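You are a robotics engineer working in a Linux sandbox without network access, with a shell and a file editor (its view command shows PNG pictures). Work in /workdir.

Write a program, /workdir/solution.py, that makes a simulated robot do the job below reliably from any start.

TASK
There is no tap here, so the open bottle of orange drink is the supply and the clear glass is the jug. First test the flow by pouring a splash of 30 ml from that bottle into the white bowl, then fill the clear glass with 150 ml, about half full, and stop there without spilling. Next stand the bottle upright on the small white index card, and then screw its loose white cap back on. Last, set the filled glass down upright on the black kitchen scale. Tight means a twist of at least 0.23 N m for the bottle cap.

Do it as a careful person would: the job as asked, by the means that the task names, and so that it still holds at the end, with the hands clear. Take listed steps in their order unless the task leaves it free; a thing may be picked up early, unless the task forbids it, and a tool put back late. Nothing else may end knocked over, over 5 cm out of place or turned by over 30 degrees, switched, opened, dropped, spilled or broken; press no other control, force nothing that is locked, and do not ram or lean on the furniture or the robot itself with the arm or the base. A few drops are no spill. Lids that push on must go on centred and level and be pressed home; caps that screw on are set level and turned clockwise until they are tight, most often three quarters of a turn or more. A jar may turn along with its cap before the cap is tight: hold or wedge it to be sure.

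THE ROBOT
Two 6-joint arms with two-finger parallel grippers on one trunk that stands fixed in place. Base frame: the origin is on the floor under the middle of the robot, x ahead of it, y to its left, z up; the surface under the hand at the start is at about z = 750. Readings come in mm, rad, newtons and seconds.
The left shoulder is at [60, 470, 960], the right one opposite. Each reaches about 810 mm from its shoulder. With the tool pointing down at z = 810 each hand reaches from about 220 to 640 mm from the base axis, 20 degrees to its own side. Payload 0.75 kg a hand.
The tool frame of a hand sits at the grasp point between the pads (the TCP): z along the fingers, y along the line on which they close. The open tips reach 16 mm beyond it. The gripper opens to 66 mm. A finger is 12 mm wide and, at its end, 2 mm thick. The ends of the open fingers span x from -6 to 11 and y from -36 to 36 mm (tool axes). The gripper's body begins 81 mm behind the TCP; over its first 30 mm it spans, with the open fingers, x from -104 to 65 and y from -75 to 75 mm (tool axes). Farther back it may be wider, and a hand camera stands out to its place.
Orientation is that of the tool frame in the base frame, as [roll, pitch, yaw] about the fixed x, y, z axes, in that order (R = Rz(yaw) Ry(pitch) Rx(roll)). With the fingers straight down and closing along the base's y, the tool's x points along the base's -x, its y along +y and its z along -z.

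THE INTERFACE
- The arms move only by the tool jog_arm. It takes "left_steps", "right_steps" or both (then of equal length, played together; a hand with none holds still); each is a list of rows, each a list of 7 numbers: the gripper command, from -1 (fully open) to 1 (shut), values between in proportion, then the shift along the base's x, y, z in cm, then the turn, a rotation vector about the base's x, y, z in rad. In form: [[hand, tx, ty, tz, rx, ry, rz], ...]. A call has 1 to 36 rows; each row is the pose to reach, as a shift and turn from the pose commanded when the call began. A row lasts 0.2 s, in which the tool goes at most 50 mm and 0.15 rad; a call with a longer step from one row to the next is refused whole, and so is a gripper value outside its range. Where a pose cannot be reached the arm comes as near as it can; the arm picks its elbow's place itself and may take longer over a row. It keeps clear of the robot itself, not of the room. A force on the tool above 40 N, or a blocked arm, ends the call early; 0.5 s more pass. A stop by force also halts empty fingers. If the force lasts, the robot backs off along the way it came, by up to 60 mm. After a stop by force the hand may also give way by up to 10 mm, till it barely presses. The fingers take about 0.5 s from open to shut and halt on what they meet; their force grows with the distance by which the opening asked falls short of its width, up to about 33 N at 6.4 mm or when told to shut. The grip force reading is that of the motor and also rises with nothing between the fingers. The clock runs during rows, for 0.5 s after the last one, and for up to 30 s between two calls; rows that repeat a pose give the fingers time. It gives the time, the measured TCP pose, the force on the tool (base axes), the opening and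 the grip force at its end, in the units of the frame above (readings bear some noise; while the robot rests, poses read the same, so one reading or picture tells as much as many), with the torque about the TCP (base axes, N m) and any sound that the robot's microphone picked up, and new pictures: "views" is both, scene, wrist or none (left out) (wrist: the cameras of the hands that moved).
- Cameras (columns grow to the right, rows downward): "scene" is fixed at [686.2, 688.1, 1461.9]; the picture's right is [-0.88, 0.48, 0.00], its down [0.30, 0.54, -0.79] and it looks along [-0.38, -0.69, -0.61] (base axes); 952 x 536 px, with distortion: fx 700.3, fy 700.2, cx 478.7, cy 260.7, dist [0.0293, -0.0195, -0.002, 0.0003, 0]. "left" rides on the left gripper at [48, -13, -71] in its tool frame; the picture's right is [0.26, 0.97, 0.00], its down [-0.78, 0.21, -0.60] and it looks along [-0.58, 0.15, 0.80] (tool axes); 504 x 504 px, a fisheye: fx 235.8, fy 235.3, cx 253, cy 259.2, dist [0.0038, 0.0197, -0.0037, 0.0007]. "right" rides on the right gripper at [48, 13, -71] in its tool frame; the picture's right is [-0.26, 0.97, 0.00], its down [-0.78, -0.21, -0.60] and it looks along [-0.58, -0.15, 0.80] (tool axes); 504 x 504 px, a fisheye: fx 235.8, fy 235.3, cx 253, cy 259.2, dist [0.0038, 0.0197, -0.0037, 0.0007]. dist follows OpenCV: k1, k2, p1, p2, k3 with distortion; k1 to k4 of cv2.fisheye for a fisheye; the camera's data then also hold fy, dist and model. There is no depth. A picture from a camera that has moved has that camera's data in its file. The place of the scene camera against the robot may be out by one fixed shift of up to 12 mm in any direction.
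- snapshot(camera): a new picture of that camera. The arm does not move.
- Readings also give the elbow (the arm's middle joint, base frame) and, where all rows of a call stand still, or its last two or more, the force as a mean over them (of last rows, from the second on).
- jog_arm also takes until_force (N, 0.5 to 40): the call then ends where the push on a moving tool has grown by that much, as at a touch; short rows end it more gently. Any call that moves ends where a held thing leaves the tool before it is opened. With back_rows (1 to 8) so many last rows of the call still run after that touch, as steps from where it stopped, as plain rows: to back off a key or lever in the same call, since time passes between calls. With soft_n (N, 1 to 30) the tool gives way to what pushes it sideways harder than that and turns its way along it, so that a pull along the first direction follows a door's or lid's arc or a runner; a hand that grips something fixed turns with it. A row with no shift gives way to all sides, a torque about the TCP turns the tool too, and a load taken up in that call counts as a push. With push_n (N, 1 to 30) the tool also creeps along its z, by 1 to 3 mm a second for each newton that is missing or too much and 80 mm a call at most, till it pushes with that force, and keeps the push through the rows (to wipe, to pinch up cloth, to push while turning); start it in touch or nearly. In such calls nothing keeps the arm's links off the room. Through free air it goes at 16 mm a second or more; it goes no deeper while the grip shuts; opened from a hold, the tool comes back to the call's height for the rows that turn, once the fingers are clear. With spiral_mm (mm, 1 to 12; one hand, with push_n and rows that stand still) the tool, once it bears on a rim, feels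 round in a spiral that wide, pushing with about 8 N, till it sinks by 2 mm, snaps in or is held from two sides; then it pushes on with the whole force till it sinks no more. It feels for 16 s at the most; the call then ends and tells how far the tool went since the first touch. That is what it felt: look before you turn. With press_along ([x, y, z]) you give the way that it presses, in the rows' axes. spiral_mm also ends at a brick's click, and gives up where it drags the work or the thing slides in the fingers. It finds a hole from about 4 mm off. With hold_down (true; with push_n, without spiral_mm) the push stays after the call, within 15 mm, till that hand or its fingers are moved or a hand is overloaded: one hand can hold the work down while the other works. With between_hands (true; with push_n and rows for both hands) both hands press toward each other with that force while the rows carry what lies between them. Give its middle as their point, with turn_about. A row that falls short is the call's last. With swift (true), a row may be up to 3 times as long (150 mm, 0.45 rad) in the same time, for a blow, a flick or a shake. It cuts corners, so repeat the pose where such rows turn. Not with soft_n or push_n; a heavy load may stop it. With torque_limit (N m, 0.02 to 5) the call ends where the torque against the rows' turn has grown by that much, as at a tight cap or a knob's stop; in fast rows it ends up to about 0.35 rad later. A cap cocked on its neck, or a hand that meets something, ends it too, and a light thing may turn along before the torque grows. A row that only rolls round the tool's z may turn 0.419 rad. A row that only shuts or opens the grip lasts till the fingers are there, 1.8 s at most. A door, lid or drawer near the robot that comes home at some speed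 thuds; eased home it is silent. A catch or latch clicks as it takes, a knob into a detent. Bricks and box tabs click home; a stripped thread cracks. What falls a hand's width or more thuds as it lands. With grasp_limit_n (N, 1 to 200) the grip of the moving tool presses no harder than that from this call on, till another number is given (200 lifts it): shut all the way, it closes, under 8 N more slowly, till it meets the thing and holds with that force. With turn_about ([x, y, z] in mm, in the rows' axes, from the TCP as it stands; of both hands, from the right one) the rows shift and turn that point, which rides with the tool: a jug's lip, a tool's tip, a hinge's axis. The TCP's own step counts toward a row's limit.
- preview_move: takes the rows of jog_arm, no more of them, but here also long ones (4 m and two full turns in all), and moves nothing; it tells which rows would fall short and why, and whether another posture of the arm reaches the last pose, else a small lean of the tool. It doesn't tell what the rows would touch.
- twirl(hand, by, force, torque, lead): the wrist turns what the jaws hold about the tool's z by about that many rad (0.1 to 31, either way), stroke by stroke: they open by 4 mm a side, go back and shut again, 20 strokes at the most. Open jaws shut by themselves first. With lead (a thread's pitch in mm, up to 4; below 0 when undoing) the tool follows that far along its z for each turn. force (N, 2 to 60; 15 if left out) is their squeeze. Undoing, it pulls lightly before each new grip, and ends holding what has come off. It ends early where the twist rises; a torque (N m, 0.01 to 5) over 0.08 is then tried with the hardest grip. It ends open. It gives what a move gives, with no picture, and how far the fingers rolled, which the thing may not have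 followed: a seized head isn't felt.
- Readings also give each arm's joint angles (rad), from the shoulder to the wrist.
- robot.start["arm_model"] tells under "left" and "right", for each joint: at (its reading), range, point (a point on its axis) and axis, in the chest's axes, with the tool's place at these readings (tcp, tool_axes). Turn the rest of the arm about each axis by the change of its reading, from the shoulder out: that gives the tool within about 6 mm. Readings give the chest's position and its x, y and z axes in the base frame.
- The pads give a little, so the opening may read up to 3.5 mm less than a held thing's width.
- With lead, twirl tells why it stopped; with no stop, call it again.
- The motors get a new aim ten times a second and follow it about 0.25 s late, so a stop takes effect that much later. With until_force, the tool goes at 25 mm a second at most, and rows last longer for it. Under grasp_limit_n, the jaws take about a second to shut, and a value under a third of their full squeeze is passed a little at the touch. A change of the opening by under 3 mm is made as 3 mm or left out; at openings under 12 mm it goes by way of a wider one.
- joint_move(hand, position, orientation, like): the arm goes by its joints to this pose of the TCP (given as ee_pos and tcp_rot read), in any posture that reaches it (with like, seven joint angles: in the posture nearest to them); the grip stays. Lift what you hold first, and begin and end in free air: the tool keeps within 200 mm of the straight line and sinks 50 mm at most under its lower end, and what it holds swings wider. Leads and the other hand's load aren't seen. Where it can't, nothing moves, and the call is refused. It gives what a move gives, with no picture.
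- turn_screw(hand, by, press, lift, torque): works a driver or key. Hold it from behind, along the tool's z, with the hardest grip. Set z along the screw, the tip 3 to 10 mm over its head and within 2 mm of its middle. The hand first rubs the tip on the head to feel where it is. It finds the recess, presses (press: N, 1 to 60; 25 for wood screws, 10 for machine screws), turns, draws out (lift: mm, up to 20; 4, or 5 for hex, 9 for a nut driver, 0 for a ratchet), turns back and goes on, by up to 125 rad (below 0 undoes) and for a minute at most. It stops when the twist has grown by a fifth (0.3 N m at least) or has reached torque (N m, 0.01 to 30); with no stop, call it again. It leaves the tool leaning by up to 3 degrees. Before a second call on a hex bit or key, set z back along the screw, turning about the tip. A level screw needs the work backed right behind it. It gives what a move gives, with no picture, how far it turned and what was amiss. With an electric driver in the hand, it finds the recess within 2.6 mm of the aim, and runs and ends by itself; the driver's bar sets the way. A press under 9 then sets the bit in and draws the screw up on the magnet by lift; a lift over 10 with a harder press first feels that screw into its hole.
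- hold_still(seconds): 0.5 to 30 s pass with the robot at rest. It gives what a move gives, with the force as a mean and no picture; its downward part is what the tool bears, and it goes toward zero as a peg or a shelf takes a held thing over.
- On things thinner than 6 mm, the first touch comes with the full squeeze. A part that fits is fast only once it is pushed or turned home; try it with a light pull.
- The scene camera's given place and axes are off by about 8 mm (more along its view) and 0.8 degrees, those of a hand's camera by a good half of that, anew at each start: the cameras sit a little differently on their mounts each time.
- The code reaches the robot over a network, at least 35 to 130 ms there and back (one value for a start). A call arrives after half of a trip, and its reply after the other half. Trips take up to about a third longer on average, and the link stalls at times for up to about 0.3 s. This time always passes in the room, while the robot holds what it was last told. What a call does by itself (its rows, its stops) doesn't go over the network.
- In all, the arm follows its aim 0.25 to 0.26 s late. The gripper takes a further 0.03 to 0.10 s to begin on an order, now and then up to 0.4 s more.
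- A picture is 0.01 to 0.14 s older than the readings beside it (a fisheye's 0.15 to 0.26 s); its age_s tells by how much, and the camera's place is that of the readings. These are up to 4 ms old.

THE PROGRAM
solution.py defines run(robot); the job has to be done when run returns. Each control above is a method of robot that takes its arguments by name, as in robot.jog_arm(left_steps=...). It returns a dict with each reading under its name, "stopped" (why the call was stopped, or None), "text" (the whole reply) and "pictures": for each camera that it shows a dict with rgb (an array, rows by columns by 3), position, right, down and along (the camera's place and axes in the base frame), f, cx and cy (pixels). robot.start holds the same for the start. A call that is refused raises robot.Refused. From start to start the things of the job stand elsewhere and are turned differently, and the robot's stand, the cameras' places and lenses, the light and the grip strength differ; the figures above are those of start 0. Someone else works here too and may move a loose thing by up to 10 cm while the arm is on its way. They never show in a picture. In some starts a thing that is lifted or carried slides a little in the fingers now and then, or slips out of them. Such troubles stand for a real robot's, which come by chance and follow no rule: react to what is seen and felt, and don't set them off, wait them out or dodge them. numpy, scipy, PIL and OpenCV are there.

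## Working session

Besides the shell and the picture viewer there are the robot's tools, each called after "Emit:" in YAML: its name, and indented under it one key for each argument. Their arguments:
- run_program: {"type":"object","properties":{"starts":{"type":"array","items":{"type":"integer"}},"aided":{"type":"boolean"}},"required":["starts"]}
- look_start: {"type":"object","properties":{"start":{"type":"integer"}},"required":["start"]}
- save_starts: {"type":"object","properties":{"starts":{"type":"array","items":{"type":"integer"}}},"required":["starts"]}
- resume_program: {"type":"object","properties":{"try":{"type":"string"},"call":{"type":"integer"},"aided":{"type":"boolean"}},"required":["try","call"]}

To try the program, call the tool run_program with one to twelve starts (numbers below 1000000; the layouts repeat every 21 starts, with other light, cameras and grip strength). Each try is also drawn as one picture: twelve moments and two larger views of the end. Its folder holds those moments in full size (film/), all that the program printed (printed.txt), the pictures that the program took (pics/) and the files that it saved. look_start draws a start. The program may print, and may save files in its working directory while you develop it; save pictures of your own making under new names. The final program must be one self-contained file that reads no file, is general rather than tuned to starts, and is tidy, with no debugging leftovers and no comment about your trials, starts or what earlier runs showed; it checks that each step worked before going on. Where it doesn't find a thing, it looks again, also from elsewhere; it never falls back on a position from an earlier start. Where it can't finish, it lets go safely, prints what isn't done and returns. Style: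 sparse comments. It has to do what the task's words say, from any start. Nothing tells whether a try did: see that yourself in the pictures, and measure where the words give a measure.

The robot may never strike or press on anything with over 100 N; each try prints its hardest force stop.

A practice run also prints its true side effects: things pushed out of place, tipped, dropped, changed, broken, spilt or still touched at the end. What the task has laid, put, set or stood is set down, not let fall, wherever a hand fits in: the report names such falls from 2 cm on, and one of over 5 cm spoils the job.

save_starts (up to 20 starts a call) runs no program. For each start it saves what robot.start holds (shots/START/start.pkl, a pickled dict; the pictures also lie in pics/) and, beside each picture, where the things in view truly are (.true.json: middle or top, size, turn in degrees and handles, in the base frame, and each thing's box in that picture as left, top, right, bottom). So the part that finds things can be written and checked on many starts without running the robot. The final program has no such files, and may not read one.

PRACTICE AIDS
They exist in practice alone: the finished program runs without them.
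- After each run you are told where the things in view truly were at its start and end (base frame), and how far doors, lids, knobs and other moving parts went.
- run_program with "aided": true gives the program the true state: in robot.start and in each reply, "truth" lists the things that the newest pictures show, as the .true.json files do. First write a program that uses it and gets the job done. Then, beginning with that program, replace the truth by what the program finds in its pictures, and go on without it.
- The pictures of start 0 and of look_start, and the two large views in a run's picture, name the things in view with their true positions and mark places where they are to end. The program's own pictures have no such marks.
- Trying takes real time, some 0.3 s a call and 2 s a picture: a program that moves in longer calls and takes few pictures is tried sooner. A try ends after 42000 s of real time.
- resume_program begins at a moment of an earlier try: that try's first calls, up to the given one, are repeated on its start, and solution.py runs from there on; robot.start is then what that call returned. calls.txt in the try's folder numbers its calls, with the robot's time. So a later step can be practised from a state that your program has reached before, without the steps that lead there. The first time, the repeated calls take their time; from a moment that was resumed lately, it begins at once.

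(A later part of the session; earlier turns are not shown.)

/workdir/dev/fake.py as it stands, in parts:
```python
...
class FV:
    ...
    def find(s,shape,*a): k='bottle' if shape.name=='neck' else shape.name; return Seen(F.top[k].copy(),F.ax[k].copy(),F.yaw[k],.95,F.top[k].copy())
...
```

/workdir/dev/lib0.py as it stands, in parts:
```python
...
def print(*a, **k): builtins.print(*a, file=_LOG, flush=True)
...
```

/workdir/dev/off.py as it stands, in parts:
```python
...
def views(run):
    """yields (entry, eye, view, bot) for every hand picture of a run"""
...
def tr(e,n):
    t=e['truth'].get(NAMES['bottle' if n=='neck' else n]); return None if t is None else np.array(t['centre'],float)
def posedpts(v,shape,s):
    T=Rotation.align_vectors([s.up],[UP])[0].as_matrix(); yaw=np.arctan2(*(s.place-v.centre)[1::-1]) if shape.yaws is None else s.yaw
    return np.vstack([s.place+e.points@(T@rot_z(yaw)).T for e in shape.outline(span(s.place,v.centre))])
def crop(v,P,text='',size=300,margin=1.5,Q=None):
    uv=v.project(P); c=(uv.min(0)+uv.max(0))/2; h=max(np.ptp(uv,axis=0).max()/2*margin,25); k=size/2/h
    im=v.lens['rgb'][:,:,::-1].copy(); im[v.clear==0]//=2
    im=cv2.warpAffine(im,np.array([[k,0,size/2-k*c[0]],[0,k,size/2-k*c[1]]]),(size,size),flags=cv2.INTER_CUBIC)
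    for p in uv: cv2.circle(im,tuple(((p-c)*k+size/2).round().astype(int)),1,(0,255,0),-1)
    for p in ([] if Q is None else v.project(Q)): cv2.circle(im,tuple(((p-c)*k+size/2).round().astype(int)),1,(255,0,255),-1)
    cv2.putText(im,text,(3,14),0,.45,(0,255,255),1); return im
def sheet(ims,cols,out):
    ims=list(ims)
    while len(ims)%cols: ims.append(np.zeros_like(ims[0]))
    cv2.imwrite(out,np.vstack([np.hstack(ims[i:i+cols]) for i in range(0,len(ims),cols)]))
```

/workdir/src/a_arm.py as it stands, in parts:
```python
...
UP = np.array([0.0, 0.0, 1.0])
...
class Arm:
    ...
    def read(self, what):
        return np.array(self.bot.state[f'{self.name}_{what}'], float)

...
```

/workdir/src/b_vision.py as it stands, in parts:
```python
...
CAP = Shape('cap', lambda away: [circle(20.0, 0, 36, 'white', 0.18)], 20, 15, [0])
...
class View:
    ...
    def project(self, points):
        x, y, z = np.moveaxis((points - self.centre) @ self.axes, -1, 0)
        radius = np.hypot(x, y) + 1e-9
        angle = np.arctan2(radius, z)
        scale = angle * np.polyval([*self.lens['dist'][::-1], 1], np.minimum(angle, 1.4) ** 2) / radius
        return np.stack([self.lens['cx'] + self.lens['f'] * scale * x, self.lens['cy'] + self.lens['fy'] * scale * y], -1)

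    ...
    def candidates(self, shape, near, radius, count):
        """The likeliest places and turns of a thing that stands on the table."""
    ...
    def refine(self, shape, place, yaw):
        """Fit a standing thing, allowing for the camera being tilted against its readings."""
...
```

```bash
cd /workdir; cat dev/log.py dev/f6.py dev/f7.py dev/harness.py dev/build.py; cat dev/tab.py; python3 dev/tab.py
```

```text
def _wrap(cls, name):
    f = getattr(cls, name)
    def g(self, *a, **k):
        old = TAG[0]; TAG[0] = name
        try: return f(self, *a, **k)
        finally: TAG[0] = old
    setattr(cls, name, g)
for _n in ('survey', 'take_bottle', 'hoist_bottle', 'put_back', 'stand_bottle', 'onto_card', 'take_cap', 'hold_bottle', 'seat_cap', 'tighten_cap', 'take_glass', 'onto_scale', 'weigh_glass', 'pour', 'hands_off', 'cap_bottle', 'watch_glass'):
    if hasattr(Job, _n): _wrap(Job, _n)
_find = View.find
def _lfind(self, shape, near, radius):
    s = _find(self, shape, near, radius)
    log('  find', TAG[0], shape.name, *(['none'] if s is None else [s.score, s.level, 'up', np.degrees(s.up[:2]), 'd', span(s.level, near)]))
    return s
View.find = _lfind
_held = View.held
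def _lheld(self, shape, place, up, lean, *a):
    s = _held(self, shape, place, up, lean, *a); R = self.R
    log('  held', TAG[0], shape.name, s.score, 'at', R.T @ (s.place - self.tcp), 'axis', np.degrees(R.T @ s.up))
    return s
View.held = _lheld
_view = Eye.view
def _lview(self, picture):
    v = _view(self, picture); v.R = self.arm.R; return v
Eye.view = _lview
for _n in ('set_opening', 'lower', 'stretch', 'hoist', 'pick_up'):
    def _mk(name, f):
        def g(self, *a, **k):
            r = f(self, *a, **k); show(self, f'{name}{[round(float(x)) for x in a if isinstance(x, (int, float))]} {r if name == "lower" else ""}', *WATCH); return r
        return g
    setattr(Arm, _n, _mk(_n, getattr(Arm, _n)))
WATCH = ['bottle']

_on = Job.over_neck
def _lon(self, R):
    z = _on(self, R); log('  ring-cap', z - self.hold.place, 'true', true('bottle') + [0, 0, 77.5] - true('cap')); return z
Job.over_neck = _lon
_on2 = Job.off_neck
def _lon2(self):
    d = _on2(self); log('  off_neck', d, 'true', true('bottle') - true('cap') + [0, 0, 77.5], told('cap', 'bottle')); return d
Job.off_neck = _lon2
_oc = Job.on_card
def _loc(self):
    s = _oc(self); log('  on_card', s, self.place['bottle'] - self.place['card'], 'true', true('bottle') - true('card')); return s
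Job.on_card = _loc
_tc = Job.turn_cap
def _ltc(self, pose, stroke):
    n = len(self.twists); r = _tc(self, pose, stroke)
    log('STROKE', r, 'of', stroke, 'turned', float(self.turned), 'twists', np.round(self.twists[n:], 2).tolist(), 'left', self.left.opening, 'F', self.right.read('ft_force'), told('bottle', 'cap', 'card')); return r
Job.turn_cap = _ltc
_send = Arm.send
def _lsend(self, aims, **o):
    r = _send(self, aims, **o)
    if r and 'would meet' in r: log('SHORT', TAG[0], r)
    return r
Arm.send = _lsend
_ti = Trouble.__init__
def _lti(self, *a): log('TROUBLE', type(self).__name__, TAG[0], *a); _ti(self, *a)
Trouble.__init__ = _lti
JOB = []; NCALL = []
_c2 = Bot.call
def _c3(self, control, **a): NCALL.append(0); return _c2(self, control, **a)
Bot.call = _c3
_si = Spout.__init__
def _lsi(self, *a): _si(self, *a); JOB[0].sp = self
Spout.__init__ = _lsi
def _gauged(cls):
    f = cls.__call__
    def g(self):
        old = TAG[0]; TAG[0] = 'G' + cls.__name__[0]; v = f(self); TAG[0] = old; sp = JOB[0].sp; t = TRUTH.get(NAMES['bottle'], {})
        log('  gauge', cls.__name__[0], len(NCALL) - 1, sp.arm.bot.state['t'], 'ml', float(v), 'tilt', np.degrees(sp.tilt), t.get('tilt'), 'g', sp.arm.opening, 'wall', round(time.time() - T0)); return v
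    cls.__call__ = g
_gauged(BowlGauge); _gauged(GlassGauge)
def steps(robot, before=None):
    j = Job(robot); JOB[:] = [j]
    for (name, step), watch in zip(j.steps(), (['bottle'], ['bottle', 'card'], ['bottle', 'cap'], ['glass'])):
        WATCH[:] = watch; step(); log('DID', name, j.bot.state['t'], told(*NAMES))
        if 'card' in name: log('STOOD spot', j.spot_on_card() - j.place['card'], 'to_left', j.to_left)
    return j
# dry run: tilt to 70 deg only; in some starts the left hand lets go after the first stroke
def _dry(self, gauge):
    TAG[0] = 'dry'; self.sweep(1.21, step=0.035); gauge(); self.arm.send([self.arm.aim] * 15); gauge(); TAG[0] = 'dry'; self.hold.inspect()
    shot(self.arm.bot, 'scene', 'dryscene'); TAG[0] = 'pour'
    log('DRY', self.shape.name, 'point', self.hold.point, 'axis', np.degrees(self.hold.axis), 'g', self.arm.opening, 'q', self.arm.q, told('bottle', self.shape.name))
    JOB[0].bottle_weight += 0.01 * gauge.TARGET
    return True
Spout.pour = _dry
_tc3 = Job.turn_cap
def _force(self, pose, stroke):
    first = self.turned == 0; r = _tc3(self, pose, stroke)
    if first and int(self.bot.robot.start['left_ee_pos'][0]) % 3 == 0: log('FORCED release'); self.left.release()
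    return r
Job.turn_cap = _force
def go(robot): steps(robot)
def run(robot): watched(go, robot, 45)
def go(robot): steps(robot)
def run(robot): watched(go, robot, 170)


# ---- dev harness
import builtins, pickle, signal, time, traceback
_LOG = open('log.txt', 'w'); CALLS = []; TRUTH = {}; T0 = time.time(); TAG = ['']
def log(*a): builtins.print(*[np.round(x, 1) if isinstance(x, np.ndarray) else round(x, 2) if isinstance(x, float) else x for x in a], file=_LOG, flush=True)
def _truth(r):
    for t in r.get('truth') or []:
        if t['centre'][0] < 720 or t['name'] not in ('sports drink bottle', 'bottle cap'): TRUTH[t['name']] = t
_call = Bot.call
def _logged(self, control, **a):
    r = _call(self, control, **a); _truth(r)
    e = {k: v for k, v in self.state.items() if k not in ('pictures', 'text', 'arm_model', 'truth')}
    e.update(control=control, wall=time.time() - T0, tag=TAG[0], truth={k: dict(v) for k, v in TRUTH.items()}, aim={x.name: x.aim.copy() for x in (self.left, self.right)},
             args={k: v for k, v in a.items() if 'steps' not in k}, stopped=r.get('stopped'),
             pictures={c: {k: (cv2.imencode('.png', v)[1] if k == 'rgb' else v) for k, v in p.items()} for c, p in (r.get('pictures') or {}).items()})
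    pickle.dump(e, _DUMP); _DUMP.flush()
    if r.get('stopped'): log('STOP', self.state['t'], TAG[0], r['stopped'][:110])
    return r
_DUMP = open('calls.pkl', 'wb'); Bot.call = _logged
NAMES = dict(bottle='sports drink bottle', cap='bottle cap', card='index card', bowl='cereal bowl', glass='tumbler', scale='kitchen scale')
def true(n): return np.array(TRUTH[NAMES[n]]['centre'], float)
def told(*ns): return ' '.join(f"{n}{[int(v) for v in t['centre']]}y{t['yaw']:.0f}t{t.get('tilt')}".replace(' ', '') for n in ns for t in [TRUTH.get(NAMES[n])] if t)
def show(arm, tag, *ns): log(tag, arm.bot.state['t'], arm.name[0], arm.p, 'F', np.round(arm.read('ft_force')).astype(int).tolist(), 'Tz', float(arm.read('wrist_torque') @ arm.R[:, 2]), 'g', arm.opening, told(*ns))
def shot(bot, cam, tag): TAG[0] = tag; r = bot.call('snapshot', camera=cam); TAG[0] = ''; return r
class Watchdog(BaseException): pass
def _alarm(*a): raise Watchdog()
def watched(fn, robot, minutes):
    pickle.dump({k: v for k, v in robot.start.items()}, open('start.pkl', 'wb'))
    signal.signal(signal.SIGALRM, _alarm); signal.alarm(int(minutes * 60)); _truth(robot.start)
    try: fn(robot)
    except BaseException: log(traceback.format_exc()[-900:]); builtins.print('ended by exception')
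    log('real minutes', (time.time() - T0) / 60)
import sys,glob
parts=sorted(glob.glob('/workdir/src/*.py'))
s='\n\n'.join(open(f).read() for f in parts)
if len(sys.argv)>1: s+=open('/workdir/dev/harness.py').read()+''.join(open(f).read() for f in sys.argv[1:])
compile(s,'solution.py','exec'); open('/workdir/solution.py','w').write(s); print(len(s.split('\n')),'lines')
import json,numpy as np
for s in range(21):
    th={}
    for ss in (s,s+21):
      if ss<40:
        for c in ['scene','left','right']:
            for t in json.load(open(f'shots/{ss}/pics/000_{c}.true.json'))['things']:
                th.setdefault(t['name'],t)
    L=np.array([60,470]);R=np.array([60,-470])
    o=f'{s:2d}'
    for n,k in (('sports drink bottle','bot'),('cereal bowl','bowl'),('tumbler','gl'),('index card','card'),('bottle cap','cap'),('kitchen scale','sc')):
        c=np.array(th[n]['centre'][:2]);o+=f' {k}({c[0]:.0f},{c[1]:4.0f}) L{np.linalg.norm(c-L):.0f} R{np.linalg.norm(c-R):.0f}'
        if k=='card':o+=f" y{th[n]['yaw']%180:3.0f}"
    print(o)
 0 bot(488,  10) L628 R643 bowl(384, 306) L363 R841 gl(500, 110) L569 R728 card(471,-206) L791 R488 y 90 cap(380, -90) L645 R497 sc(314,  36) L503 R566
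 1 bot(504, -92) L716 R583 bowl(391, 302) L371 R840 gl(512,  10) L645 R659 card(480,-200) L791 R499 y 90 cap(380,-140) L689 R460 sc(332,  57) L495 R593
 2 bot(493, -27) L659 R619 bowl(347, 347) L312 R866 gl(488, 177) L519 R776 card(496,-176) L779 R526 y105 cap(380, -90) L645 R497 sc(340,  73) L486 R611
 3 bot(539,  12) L663 R680 bowl(369, 358) L329 R884 gl(536, 209) L543 R829 card(527,-141) L769 R571 y 92 cap(430, -40) L630 R567 sc(365, 120) L464 R664
 4 bot(561, -68) L735 R642 bowl(474, 212) L488 R798 gl(552,  79) L628 R737 card(545,-216) L840 R547 y 94 cap(430,-140) L713 R496 sc(365,  20) L544 R577
 5 bot(505, -25) L666 R629 bowl(436, 287) L418 R845 gl(481,  66) L583 R682 card(501,-176) L782 R530 y 92 cap(380, -90) L645 R497 sc(289,  66) L464 R583
 6 bot(482, -35) L658 R606 bowl(385, 287) L373 R824 gl(487,  79) L579 R696 card(476,-203) L791 R494 y164 cap(380, -90) L645 R497 sc(315,  70) L474 R597
 7 bot(543,  34) L651 R698 bowl(447, 344) L407 R901 gl(543, 183) L562 R812 card(532,-135) L767 R579 y  3 cap(430, -40) L630 R567 sc(345, 102) L465 R639
 8 bot(499, -95) L716 R577 bowl(391, 320) L363 R857 gl(497,  17) L629 R654 card(480,-200) L791 R499 y 90 cap(380,-140) L689 R460 sc(333,  32) L516 R571
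 9 bot(560, -40) L714 R659 bowl(528, 340) L486 R935 gl(532,  61) L625 R710 card(547,-183) L815 R565 y100 cap(430, -90) L671 R530 sc(350,  84) L483 R625
10 bot(545, -39) L703 R649 bowl(463, 281) L445 R852 gl(523, 130) L574 R758 card(530,-150) L778 R569 y 90 cap(430, -90) L671 R530 sc(340,  67) L491 R606
11 bot(554,  -6) L686 R678 bowl(488, 333) L449 R910 gl(540,  90) L612 R738 card(553,-183) L818 R570 y 84 cap(430, -90) L671 R530 sc(386,  69) L517 R630
12 bot(481, -28) L652 R610 bowl(338, 252) L353 R774 gl(490,  94) L571 R709 card(476,-255) L836 R468 y136 cap(380,-140) L689 R460 sc(337,  27) L522 R569
13 bot(494,   0) L640 R640 bowl(412, 361) L368 R902 gl(490, 126) L551 R735 card(477,-167) L761 R515 y 88 cap(380, -90) L645 R497 sc(315,  70) L474 R597
14 bot(484, -39) L662 R605 bowl(347, 278) L345 R801 gl(504, 136) L556 R751 card(476,-197) L786 R498 y118 cap(380, -90) L645 R497 sc(315,  70) L474 R597
15 bot(510,  10) L644 R658 bowl(416, 350) L376 R894 gl(506, 189) L527 R796 card(480,-100) L708 R560 y 90 cap(380, -40) L602 R536 sc(315, 120) L433 R643
16 bot(510, -40) L680 R622 bowl(343, 316) L322 R835 gl(499,  81) L587 R705 card(480,-150) L749 R528 y 90 cap(380, -90) L645 R497 sc(315,  70) L474 R597
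17 bot(537,  33) L647 R693 bowl(410, 394) L358 R932 gl(548, 156) L580 R794 card(525,-142) L769 R569 y 35 cap(430, -40) L630 R567 sc(356, 126) L454 R665
18 bot(508,   5) L646 R653 bowl(388, 385) L339 R916 gl(503, 121) L564 R739 card(480,-150) L749 R528 y 90 cap(380, -90) L645 R497 sc(335,  65) L490 R602
19 bot(491,   7) L633 R643 bowl(420, 397) L367 R939 gl(499, 132) L554 R745 card(480,-149) L748 R529 y 93 cap(380, -40) L602 R536 sc(331, 129) L436 R657
20 bot(496, -29) L663 R620 bowl(384, 258) L387 R797 gl(515,  80) L599 R714 card(473,-246) L827 R470 y152 cap(380,-140) L689 R460 sc(315,  20) L517 R552
```

```bash
cd /workdir; cat dev/off.py dev/sheet.py dev/trace2.py; ls runs | tail -14; grep -h "STROKE\|STOP" runs/022*_0/log.txt runs/022*_1/log.txt runs/022*_11/log.txt 2>/dev/null | cut -c1-250
```

```text
import sys,pickle,json,glob,numpy as np,cv2
sys.path.insert(0,'/workdir/dev')
exec('\n\n'.join(open(f).read() for f in sorted(glob.glob('/workdir/src/*.py'))))
NAMES = dict(bottle='sports drink bottle', cap='bottle cap', card='index card', bowl='cereal bowl', glass='tumbler', scale='kitchen scale')
class Fake:
    Refused=KeyError
    def __init__(s,n): s.start=pickle.load(open(f'/workdir/shots/{n}/start.pkl','rb'))
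def layout(n):
    out={}
    for m in (n,(n+21)%42):
      for f in glob.glob(f'/workdir/shots/{m}/pics/*.true.json'):
        for t in json.load(open(f))['things']:
            for k,v in NAMES.items():
                if t['name']==v and t['centre'][0]<720: out.setdefault(k,np.array(t['centre']+[np.radians(t['yaw'])]))
    return out
def calls(run):
    out=[]
    with open(f'/workdir/runs/{run}/calls.pkl','rb') as f:
        for _ in range(100000):
            try: out.append(pickle.load(f))
            except Exception: break
    return out
def decoded(p): return {**p,'rgb':cv2.imdecode(p['rgb'],1)}
SH=dict(bottle=BOTTLE,bowl=BOWL,glass=GLASS,cap=CAP,card=CARD,scale=SCALE)
np.set_printoptions(linewidth=200,suppress=True,precision=2)
def views(run):
    """yields (entry, eye, view, bot) for every hand picture of a run"""
    f=Fake.__new__(Fake); n=int(run.split('start')[-1]); import os
    f.start=pickle.load(open(f'/workdir/runs/{run}/start.pkl' if os.path.exists(f'/workdir/runs/{run}/start.pkl') else f'/workdir/shots/{n}/start.pkl','rb'))
    b=Bot(f); eyes={a.name:Eye(a) for a in (b.left,b.right)}
    for i,e in enumerate(calls(run)):
        b.state.update(e); e['i']=i
        for h,p in e['pictures'].items():
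            if h in eyes: yield e,eyes[h],eyes[h].view(decoded(p)),b
def tr(e,n):
    t=e['truth'].get(NAMES['bottle' if n=='neck' else n]); return None if t is None else np.array(t['centre'],float)
def posedpts(v,shape,s):
    T=Rotation.align_vectors([s.up],[UP])[0].as_matrix(); yaw=np.arctan2(*(s.place-v.centre)[1::-1]) if shape.yaws is None else s.yaw
    return np.vstack([s.place+e.points@(T@rot_z(yaw)).T for e in shape.outline(span(s.place,v.centre))])
def crop(v,P,text='',size=300,margin=1.5,Q=None):
    uv=v.project(P); c=(uv.min(0)+uv.max(0))/2; h=max(np.ptp(uv,axis=0).max()/2*margin,25); k=size/2/h
    im=v.lens['rgb'][:,:,::-1].copy(); im[v.clear==0]//=2
    im=cv2.warpAffine(im,np.array([[k,0,size/2-k*c[0]],[0,k,size/2-k*c[1]]]),(size,size),flags=cv2.INTER_CUBIC)
    for p in uv: cv2.circle(im,tuple(((p-c)*k+size/2).round().astype(int)),1,(0,255,0),-1)
    for p in ([] if Q is None else v.project(Q)): cv2.circle(im,tuple(((p-c)*k+size/2).round().astype(int)),1,(255,0,255),-1)
    cv2.putText(im,text,(3,14),0,.45,(0,255,255),1); return im
def sheet(ims,cols,out):
    ims=list(ims)
    while len(ims)%cols: ims.append(np.zeros_like(ims[0]))
    cv2.imwrite(out,np.vstack([np.hstack(ims[i:i+cols]) for i in range(0,len(ims),cols)]))
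# usage: sheet.py out scale cols run:tag,tag ...   (tag '*' = all)
exec(open('/workdir/dev/off.py').read())
out,sc,cols=sys.argv[1],float(sys.argv[2]),int(sys.argv[3]); ims=[]
for a in sys.argv[4:]:
    pat,tags=a.split(':')
    for run in sorted(glob.glob('/workdir/runs/'+pat),key=lambda s:int(s.split('start')[-1])):
        run=run.split('/')[-1]
        for i,e in enumerate(calls(run)):
            for c,p in e['pictures'].items():
                if tags=='*' or e['tag'] in tags.split(',') or str(i) in tags.split(','):
                    im=decoded(p)['rgb'][:,:,::-1]; im=cv2.resize(im,(int(504*sc),int(504*sc)),interpolation=cv2.INTER_AREA if sc<1 else cv2.INTER_CUBIC)
                    cv2.putText(im,f"{run.split('start')[-1]} {e['tag']} #{i}",(3,14),0,.5,(0,255,255),1); ims.append(im)
while len(ims)%cols: ims.append(np.zeros_like(ims[0]))
cv2.imwrite(out,np.vstack([np.hstack(ims[i:i+cols]) for i in range(0,len(ims),cols)]))
# usage: trace2.py run hand first last [thing]
exec(open('/workdir/dev/off.py').read())
run,h=sys.argv[1:3]; f=Fake.__new__(Fake); f.start=pickle.load(open(f'/workdir/runs/{run}/start.pkl','rb')); b=Bot(f); a=getattr(b,h); C=calls(run)
np.set_printoptions(precision=1)
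for i,e in list(enumerate(C))[int(sys.argv[3]):int(sys.argv[4]) or None]:
    b.state.update(e)
    if e['control']=='snapshot': continue
    t=[e['truth'].get(NAMES[n]) for n in sys.argv[5:]]
    print(i,e['tag'][:8],'%.1f'%e['t'],a.p,'r%.0f'%a.reach(a.p,a.R),'q',(1000*a.q[1:3]).round().astype(int),'F',a.read('ft_force').round().astype(int),'T',(100*a.read('wrist_torque')).round().astype(int),'g',a.opening,e[h+'_grip_force'],(e['stopped'] or '')[:60],*[f"{[int(v) for v in x['centre']]} y{x['yaw']:.0f} t{x.get('tilt')}" for x in t if x])
021_start54
021_start56
022_start0
022_start1
022_start11
022_start12
022_start19
022_start2
022_start25
022_start36
022_start41
022_start45
022_start7
022_start9
```

```bash
cd /workdir; cat dev/fake.py; cat dev/fakepour.py
```

```text
# perfect stand-in (kinematics + fake vision) for offline checks; run from tmp/
exec(open('/workdir/solution.py').read())
import json,glob,sys
def things(n):
    out={}
    for m in (n,(n+21)%42):
      for f in glob.glob(f'/workdir/shots/{m}/pics/*.true.json'):
        for t in json.load(open(f))['things']:
            if t['centre'][0]<720: out.setdefault(t['name'],t)
    return out
HALF=dict(bottle=85,cap=7.5,card=1,bowl=34,glass=46,scale=9)
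class Fake:
    Refused=KeyError
    def __init__(s,n):
        s.start=pickle.load(open(f'/workdir/shots/{n}/start.pkl','rb')); T=things(n); b=Bot(s); s.arms=dict(left=b.left,right=b.right)
        s.top={k:np.array(T[v]['centre'],float)+UP*HALF[k] for k,v in NAMES.items()}; s.yaw={k:np.radians(T[v]['yaw']) for k,v in NAMES.items()}; s.ax={k:UP for k in NAMES}
        s.q={h:a.q for h,a in s.arms.items()}; s.cmd={h:a.forward(a.q)[:2] for h,a in s.arms.items()}; s.t=0; s.w=dict(left=66.,right=66.); s.att={}; s.turn=0; s.worst={}; s.start['truth']=s.rep()['truth']; s.said=set()
    def rep(s,stop=None):
        r={'t':s.t,'stopped':stop,'text':'','truth':[dict(name=v,centre=(s.top[k]-s.ax[k]*HALF[k]).tolist(),yaw=np.degrees(s.yaw[k]),tilt=0,foot_top_z=0) for k,v in NAMES.items()]}
        for h,q in s.q.items(): r.update({f'{h}_joint angles':np.insert(q,2,0),f'{h}_grip_width':s.w[h],f'{h}_ft_force':[0,0,0],f'{h}_wrist_torque':[0,0,.1+.45*(s.turn>4.71)]})
        return r
    def say(s,*a):
        if a[:3] not in s.said: s.said.add(a[:3]); print('  !!',*a,[f.name for f in traceback.extract_stack() if f.name not in ('g','say','to','jog_arm','call','_logged','send','_lsend','follow','<module>','go','carry')])
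    def to(s,h,p,R):
        a=s.arms[h]; q=a.inverse(p,R)+[0,.025,.006,0,.003,0]; q=q+a.yielding(q,a.load); p,R,_=a.forward(q)
        if h in s.att:
            k,pt,ax=s.att[h]; c=p+R@pt; c0=s.top[k]
            floor={'bottle':937+18*(span(c,s.top['scale'])<80),'glass':842+18*(span(c,s.top['scale'])<80),'cap':s.top['bottle'][2]+(23 if span(c,s.top['bottle'])<2.5 or c0[2]<s.top['bottle'][2]+30 else 32) if span(c,s.top['bottle'])<20 else 765}[k]
            if c[2]<floor and (R@ax)[2]>.9: q=a.inverse(p+UP*(floor-c[2]),R); p,R,_=a.forward(q)
            s.top[k],s.ax[k]=p+R@pt,R@ax
            if k=='bottle':
                for o,r,z in (('glass',40,842),('bowl',75,818),('scale',120,768)):
                    for d in range(0,190,20):
                        c=s.top[k]-s.ax[k]*d; rr=18 if d<10 else 36; e=s.ax[k][2]
                        if span(c,s.top[o])<r+rr and c[2]-rr*np.sqrt(max(1-e*e,0))-7*e<z+3 and (o!='scale' or TAG[0] not in ('put_back','take_bottle','onto_card','weigh')): s.say(TAG[0],'bottle near',o,c.round())
        if np.abs(q-s.q[h]).max()>.6 or np.any(q<a.LOW-.05) or np.any(q>a.HIGH+.05) or a.reach(p,R)>(596 if h=='left' and p[1]<0 else 570): s.say(TAG[0],h,'range',q.round(2),np.abs(q-s.q[h]).max().round(2),round(a.reach(p,R)))
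        s.q[h]=q; held=s.att.get(h,[0])[0]
        gaps=[a.room(p,R,s.top[k],r,z) for k,r,z in (('bottle',36,905),('glass',40,842),('bowl',75,818)) if k!=held and not (k=='glass' and 'glass' in TAG[0] or k=='glass' and TAG[0]=='onto_scale' or k=='bottle' and h=='left' and span(p,s.top[k])<70)]
        o=s.arms['left' if h=='right' else 'right']; po,Ro,_=o.forward(s.q[o.name]); gaps.append((np.linalg.norm((p+a.BALLS@R.T)[:,None]-(po+a.BALLS@Ro.T),axis=2)-a.RADII[:,None]-a.RADII).min())
        s.worst[TAG[0]]=min(s.worst.get(TAG[0],999),*gaps)
    def grip(s,h,g):
        p,R,_=s.arms[h].forward(s.q[h]); w=33*(1-g)
        for k,width,near in (('cap',40,np.linalg.norm(s.top['cap']-p)<20),('bottle',34.8,np.linalg.norm(s.top['bottle']-p)<14),('cone',52,np.linalg.norm(s.top['bottle']-p)<45 and h=='left'),('glass',2,abs(span(s.top['glass'],p)-38)<10 and p[2]<s.top['glass'][2])):
            if h in s.att: k=s.att[h][0]; width=s.w[h]; near=True
            if near and w<width:
                s.w[h]=width
                if h not in s.att and k!='cone': s.att[h]=k,R.T@(s.top[k]-p),R.T@s.ax[k]
                return
        s.w[h]=w; s.att.pop(h,None)
    def joint_move(s,hand,position,orientation,like): s.cmd[hand]=np.array(position),Rotation.from_euler('xyz',orientation).as_matrix(); s.to(hand,*s.cmd[hand]); return s.rep()
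    def jog_arm(s,**a):
        for h in s.q:
            p0,R0=s.cmd[h]
            for r in a.get(h+'_steps',[]):
                s.grip(h,r[0]); last=s.cmd[h][1]; s.cmd[h]=p0+10*np.array(r[1:4]),rot(r[4:])@R0; s.to(h,*s.cmd[h]); s.t+=.2
                if TAG[0]=='tighten_cap' and h in s.att: s.turn-=rotvec(s.cmd[h][1]@last.T)[2]
        s.t+=.5; return s.rep()
    def snapshot(s,camera): return s.rep()
    def hold_still(s,seconds): s.t+=seconds; return s.rep()
class FV:
    def hide(s,*a): return s
    def find(s,shape,*a): k='bottle' if shape.name=='neck' else shape.name; return Seen(F.top[k].copy(),F.ax[k].copy(),F.yaw[k],.95,F.top[k].copy())
    refine=polish=held=find
Eye.look=lambda s:FV()
import os
if os.path.exists('/workdir/dev/fakepour.py'): exec(open('/workdir/dev/fakepour.py').read())
for n in map(int,sys.argv[1:]):
    F=Fake(n); TRUTH.clear(); _truth(F.start)
    try: go(F)
    except Exception: print(traceback.format_exc()[-700:])
    print(n,round(F.t),'turn %.2f'%F.turn,{k:round(v) for k,v in F.worst.items() if v<14})
# first-order flow model for the stand-in
FV.tcp=property(lambda s:np.zeros(3)); FV.centre=np.zeros(3)
def _flow(s,dt):
    if not hasattr(s,'ml'): s.ml=dict(bowl=0.,glass=0.); s.hist=[(0,dict(s.ml))]
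    th=np.degrees(np.arccos(np.clip(s.ax['bottle'][2],-1,1)))
    for _ in range(10):
        ex=(th-ONSET)*21-sum(s.ml.values()); k='bowl' if span(s.top['bottle'],s.top['bowl'])<60 else 'glass'
        s.ml[k]+=max(ex,0)/3.5*dt/10
    s.clock=getattr(s,'clock',0)+dt; s.hist.append((s.clock,dict(s.ml)))
_jog=Fake.jog_arm
def _j(s,**a):
    _flow(s,.3); s.t+=.3; key=[k for k in a if 'steps' in k][0]; r=None
    if key=='left_steps' and s.ax['bottle'][2]<.5:
        p0,R0=s.cmd['left']
        for row in a[key]: s.cmd['left']=p0,R0; _jog(s,left_steps=[row]); s.t-=.5; _flow(s,.2)
        s.t+=.5; _flow(s,.5); return s.rep()
    return _jog(s,**a)
Fake.jog_arm=_j; ONSET=float(os.environ.get('ONSET',79))
def _seen(k):
    _flow(F,.17); F.t+=.17
    return [m for t,m in F.hist if t<=F.clock-.3][-1][k]+np.random.randn()*.4
BowlGauge.__call__=lambda s:_seen('bowl'); GlassGauge.__call__=lambda s:max(_seen('glass'),40)
_go=go
def go(r):
    _go(r)
    if hasattr(F,'ml'): print([round(v) for v in F.ml.values()],'wet s',round(sum(b[0]-a[0] for a,b in zip(F.hist,F.hist[1:]) if a[1]!=b[1])),end=' ')
```

```bash
cd /workdir; for s in 0 1 11; do echo == $s; grep -h "STROKE\|STOP\|TROUBLE" runs/022_start$s/log.txt | cut -c1-220; done; for s in 36 9; do echo == $s; grep -n "cap" runs/022_start$s/log.txt | grep -v DID | cut -c1-140 | head -8; done; tail -12 runs/022_start25/log.txt | cut -c1-200
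```

```text
== 0
STROKE False of 1.4 turned 1.41 twists [] left 52.5 F [14.1  6.8 14.5] bottle[473,-206,854]y-14t1 cap[474,-205,954]y150t1 card[471,-206,751]y91t0
STROKE False of 1.4 turned 2.81 twists [] left 53.3 F [10.7  5.1 13.5] bottle[472,-206,854]y-14t1 cap[473,-205,953]y70t1 card[471,-206,751]y91t0
STROKE False of 1.4 turned 4.21 twists [] left 54.8 F [ 6.6  2.  11.1] bottle[472,-206,854]y-14t0 cap[473,-206,952]y-12t1 card[471,-206,751]y91t0
STOP 404.8 tighten_cap stopped in row 4 (right hand): the force on the tool passed its limit at 40 N (the readings are from after the
STROKE False of 1.4 turned 4.37 twists [-0.12] left 52.9 F [-14.6  -8.4  -7.4] bottle[472,-207,854]y-14t0 cap[472,-207,952]y-20t0 card[471,-206,751]y91t0
TROUBLE Trouble tighten_cap joint_move was refused: it found no way there; nothing moved
STOP 415.3 tighten_cap stopped in row 4 (right hand): the force on the tool passed its limit at 40 N (the readings are from after the
STROKE False of 1.4 turned 4.48 twists [-0.17] left 53.6 F [-9.4 -4.5 -5.8] bottle[471,-207,854]y-14t0 cap[472,-207,952]y-27t0 card[471,-206,751]y91t0
TROUBLE Trouble tighten_cap joint_move was refused: it found no way there; nothing moved
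STOP 425.7 tighten_cap stopped in row 4 (right hand): the force on the tool passed its limit at 40 N (the readings are from after the
STROKE False of 1.4 turned 4.59 twists [-0.13] left 53.6 F [-16.9  -9.3 -10.3] bottle[471,-207,854]y-14t0 cap[471,-207,952]y-33t0 card[471,-206,751]y91t0
TROUBLE Trouble tighten_cap joint_move was refused: it found no way there; nothing moved
STOP 439.2 tighten_cap stopped in row 4 (right hand): the force on the tool passed its limit at 40 N (the readings are from after the
STROKE False of 1.4 turned 4.68 twists [-0.04] left 53.3 F [-12.4  -7.   -1.1] bottle[471,-207,854]y-14t0 cap[471,-207,952]y-39t0 card[471,-207,751]y91t0
TROUBLE Trouble tighten_cap joint_move was refused: it found no way there; nothing moved
TROUBLE Trouble tighten_cap the cap did not get tight
== 1
TROUBLE Slid seat_cap the cap has turned in the fingers
STROKE False of 1.4 turned 1.4 twists [] left 46.8 F [-10.7  -9.    1.5] bottle[479,-199,854]y81t0 cap[479,-199,954]y170t0 card[480,-200,751]y-90t0
STROKE False of 1.4 turned 2.79 twists [] left 45.8 F [-12.  -10.1  -0.2] bottle[479,-199,854]y81t0 cap[479,-199,953]y91t0 card[480,-200,751]y-90t0
STROKE False of 1.4 turned 4.2 twists [] left 44.4 F [-14.1 -10.7   0.3] bottle[479,-199,854]y81t0 cap[480,-198,952]y10t0 card[480,-200,751]y-89t0
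STOP 521.0 tighten_cap stopped in row 4 (right hand): the force on the tool passed its limit at 40 N (the readings are from after the
STROKE False of 1.4 turned 4.36 twists [-0.01] left 43.0 F [-3.4 -2.4  2. ] bottle[479,-199,854]y81t0 cap[479,-199,952]y2t0 card[480,-200,751]y-89t0
STOP 531.5 tighten_cap stopped in row 4 (right hand): the force on the tool passed its limit at 40 N (the readings are from after the
STROKE False of 1.4 turned 4.46 twists [-0.12] left 41.4 F [-8.5 -4.2 -1.8] bottle[480,-199,854]y81t0 cap[480,-199,952]y-4t0 card[480,-200,751]y-89t0
STOP 544.7 tighten_cap stopped in row 3 (right hand): the force on the tool passed its limit at 48 N (the readings are from after the
STROKE False of 1.4 turned 4.49 twists [-0.01] left 39.8 F [7.  3.1 6.6] bottle[480,-198,854]y81t0 cap[481,-198,952]y-5t0 card[480,-200,751]y-89t0
STROKE True of 1.4 turned 4.59 twists [0.49] left 58.8 F [16.2  5.2 35.1] bottle[479,-199,853]y81t0 cap[479,-199,951]y-10t0 card[480,-200,751]y-89t0
== 11
TROUBLE Slid seat_cap the cap did not go onto the neck
STROKE False of 1.4 turned 1.41 twists [] left 56.0 F [-13.7 -12.1   3.9] bottle[553,-165,854]y174t0 cap[553,-165,954]y150t0 card[553,-183,751]y-96t0
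STROKE False of 1.4 turned 2.81 twists [] left 55.7 F [-14.  -12.4   2.2] bottle[553,-165,854]y174t0 cap[554,-164,953]y69t0 card[553,-183,751]y-96t0
STROKE False of 1.4 turned 4.23 twists [] left 55.7 F [-13.8 -12.3   0.6] bottle[553,-165,854]y174t0 cap[553,-165,952]y-12t0 card[553,-182,751]y-96t0
STROKE True of 1.4 turned 5.07 twists [0.42, 0.52, 0.62, 0.6, 0.53, 0.73, 0.71] left 55.1 F [12.2  5.1 27.6] bottle[552,-165,854]y174t0 cap[552,-166,951]y-41t1 card[553,-182,751]y-96t0
== 36
44:  find survey cap 0.61 [197.1 101.5 759.7] up [-3.2 -1.8] d 266.0
46:  find survey cap 0.99 [365.8 -41.6 773.6] up [-0.6 -2.7] d 83.6
66:  find take_cap cap 0.4 [ 503.3 -104.8  764.6] up [ 2.9 -1.7] d 151.37
67:  find survey cap 0.98 [366.  -44.7 774.2] up [-0.8 -2.8] d 81.99
68:  find take_cap cap 0.38 [ 501.6 -103.3  765.1] up [ 2.3 -1.7] d 147.78
69:  find survey cap 0.98 [365.  -41.6 773.5] up [-1.  -2.7] d 84.31
70:  find take_cap cap 0.63 [450.2 -63.6 761.9] up [ 0.9 -0.9] d 88.08
71:  find survey cap 0.98 [367.4 -43.8 774.5] up [-0.7 -2.9] d 81.13
== 9
45:  find survey cap 0.64 [381.2 100.2 758. ] up [-0.9 -3.6] d 138.65
47:  find survey cap 0.99 [410.1 -96.1 771.2] up [-0.9 -1.6] d 33.95
67:  find take_cap cap 0.44 [ 516.6 -145.4  757.6] up [ 1.3 -0.4] d 117.34
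68:  find survey cap 0.97 [412.  -96.  770.9] up [-0.8 -1.5] d 32.23
69:  find take_cap cap 0.44 [ 515.3 -144.1  755.8] up [ 1.2 -0.1] d 113.89
70:  find survey cap 0.98 [411.  -94.2 769.9] up [-0.8 -1.2] d 32.28
71:  find take_cap cap 0.45 [ 516.5 -145.2  756.6] up [ 1.2 -0.4] d 117.14
72:  find survey cap 0.98 [411.9 -95.3 770.1] up [-0.8 -1.4] d 32.02
                ~^^^^^^^^^^^^^^^
  File "solution.py", line 1074, in put_back
    hold.arm.line(at(p, max(hold.arm.p[2], p[2] + 35)), hold.upright(R), step=20, within=6)
    ~~~~~~~~~~~~~^^^^^^^^^^^^^^^^^^^^^^^^^^^^^^^^^^^^^^^^^^^^^^^^^^^^^^^^^^^^^^^^^^^^^^^^^^
  File "solution.py", line 252, in line
    stopped = self.follow(self.straight(p, R, step, turn, np.array(about, float)), **options)
                          ~~~~~~~~~~~~~^^^^^^^^^^^^^^^^^^^^^^^^^^^^^^^^^^^^^^^^^^
  File "solution.py", line 245, in straight
    raise Trouble(f'the {self.name} hand cannot reach {np.round(p).tolist()}')
<run_path>.Trouble: the left hand cannot reach [543.0, -84.0, 1084.0]

real minutes 3.0
```

```bash
cd /workdir; python3 dev/sheet.py tmp/a.png 0.8 4 '022_start36:take_cap' '022_start9:take_cap'; python3 -c "
import cv2; im=cv2.imread('/workdir/tmp/a.png'); print(im.shape); h=403; cv2.imwrite('/workdir/tmp/a.png', im[[*range(0,h),*range(im.shape[0]-2*h,im.shape[0]-h)]])"
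```

```text
(1209, 1612, 3)
```

View /workdir/tmp/a.png

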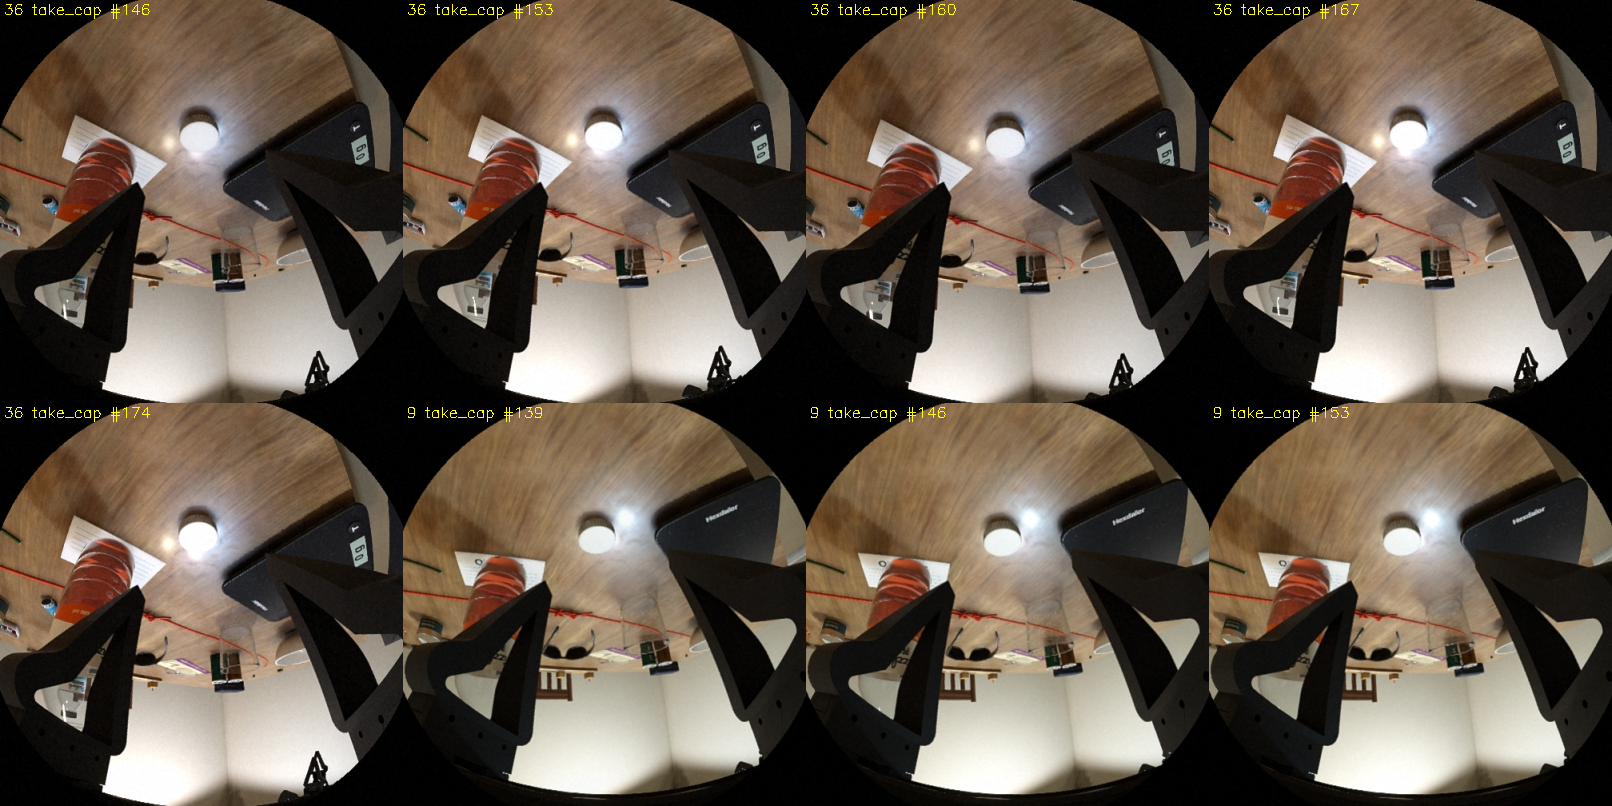

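```bash
cd /workdir; cat > dev/t53.py <<'E'
exec(open('/workdir/dev/off.py').read())
ims=[]
for run in sorted(glob.glob('runs/022_*')):
    run=run.split('/')[-1]; n=0
    for e,eye,v,b in views(run):
        if e['tag']=='take_cap' and n<3 and eye.arm.opening>60:
            n+=1; t=tr(e,'cap'); 
            c=v.candidates(CAP,t+[-15,0,0],130,6); fits=[v.refine(CAP,*k) for k in c]
            good=min(fits,key=lambda f:np.linalg.norm(v.project(f.place)-v.project(t+UP*7)))
            s=v.find(CAP,t+[-15,0,0],130)
            print(run,e['i'],'d %.0f'%np.linalg.norm(t-v.centre),'best %.2f'%s.score,(s.level-t).round(),'near %.2f'%good.score,(good.level-t).round())
            if n==1: ims.append(crop(v,posedpts(v,CAP,good),f'{run} {good.score:.2f}',margin=2.2))
sheet(ims,4,'tmp/a.png')
E
python3 dev/t53.py
```

```text
022_start0 119 d 212 best 1.00 [-3. -0. 15.] near 1.00 [-4. -0. 15.]
022_start0 124 d 129 best 0.69 [-3.  2. 11.] near 0.69 [-3.  2. 11.]
022_start1 121 d 222 best 1.00 [-4. -0. 12.] near 1.00 [-4. -0. 12.]
022_start1 123 d 140 best 0.91 [-3. -0.  9.] near 0.88 [-3. -1.  9.]
022_start1 232 d 211 best 0.98 [-5. -1. 11.] near 0.97 [-5. -1. 11.]
022_start11 125 d 215 best 1.00 [ -4. -11.   7.] near 1.00 [ -4. -11.   7.]
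022_start11 128 d 128 best 1.00 [-1. -9.  8.] near 1.00 [-1. -9.  8.]
022_start11 329 d 207 best 1.00 [ -2. -12.   9.] near 0.99 [ -2. -12.   9.]
022_start12 124 d 219 best 1.00 [-11.  -2.  12.] near 1.00 [-11.  -2.  13.]
022_start12 127 d 132 best 0.76 [-4. -5.  9.] near 0.76 [-4. -5.  9.]
022_start36 146 d 207 best 0.62 [ 72. -22.   4.] near 0.62 [ 72. -22.   4.]
022_start36 153 d 212 best 0.41 [120. -64.   9.] near 0.07 [115. -55.  -1.]
022_start36 160 d 205 best 0.60 [ 72. -25.   6.] near 0.60 [ 72. -25.   6.]
022_start41 157 d 229 best 1.00 [-6. -9. 13.] near 1.00 [-6. -9. 13.]
022_start41 159 d 145 best 1.00 [-3. -6. 10.] near 1.00 [-3. -6. 10.]
022_start9 139 d 217 best 0.46 [ 87. -56.   1.] near 0.46 [ 87. -56.   1.]
022_start9 146 d 214 best 0.45 [ 86. -54.  -1.] near 0.45 [ 86. -54.  -1.]
022_start9 153 d 214 best 0.48 [ 87. -55.  -1.] near 0.40 [ 87. -55.  -0.]
```

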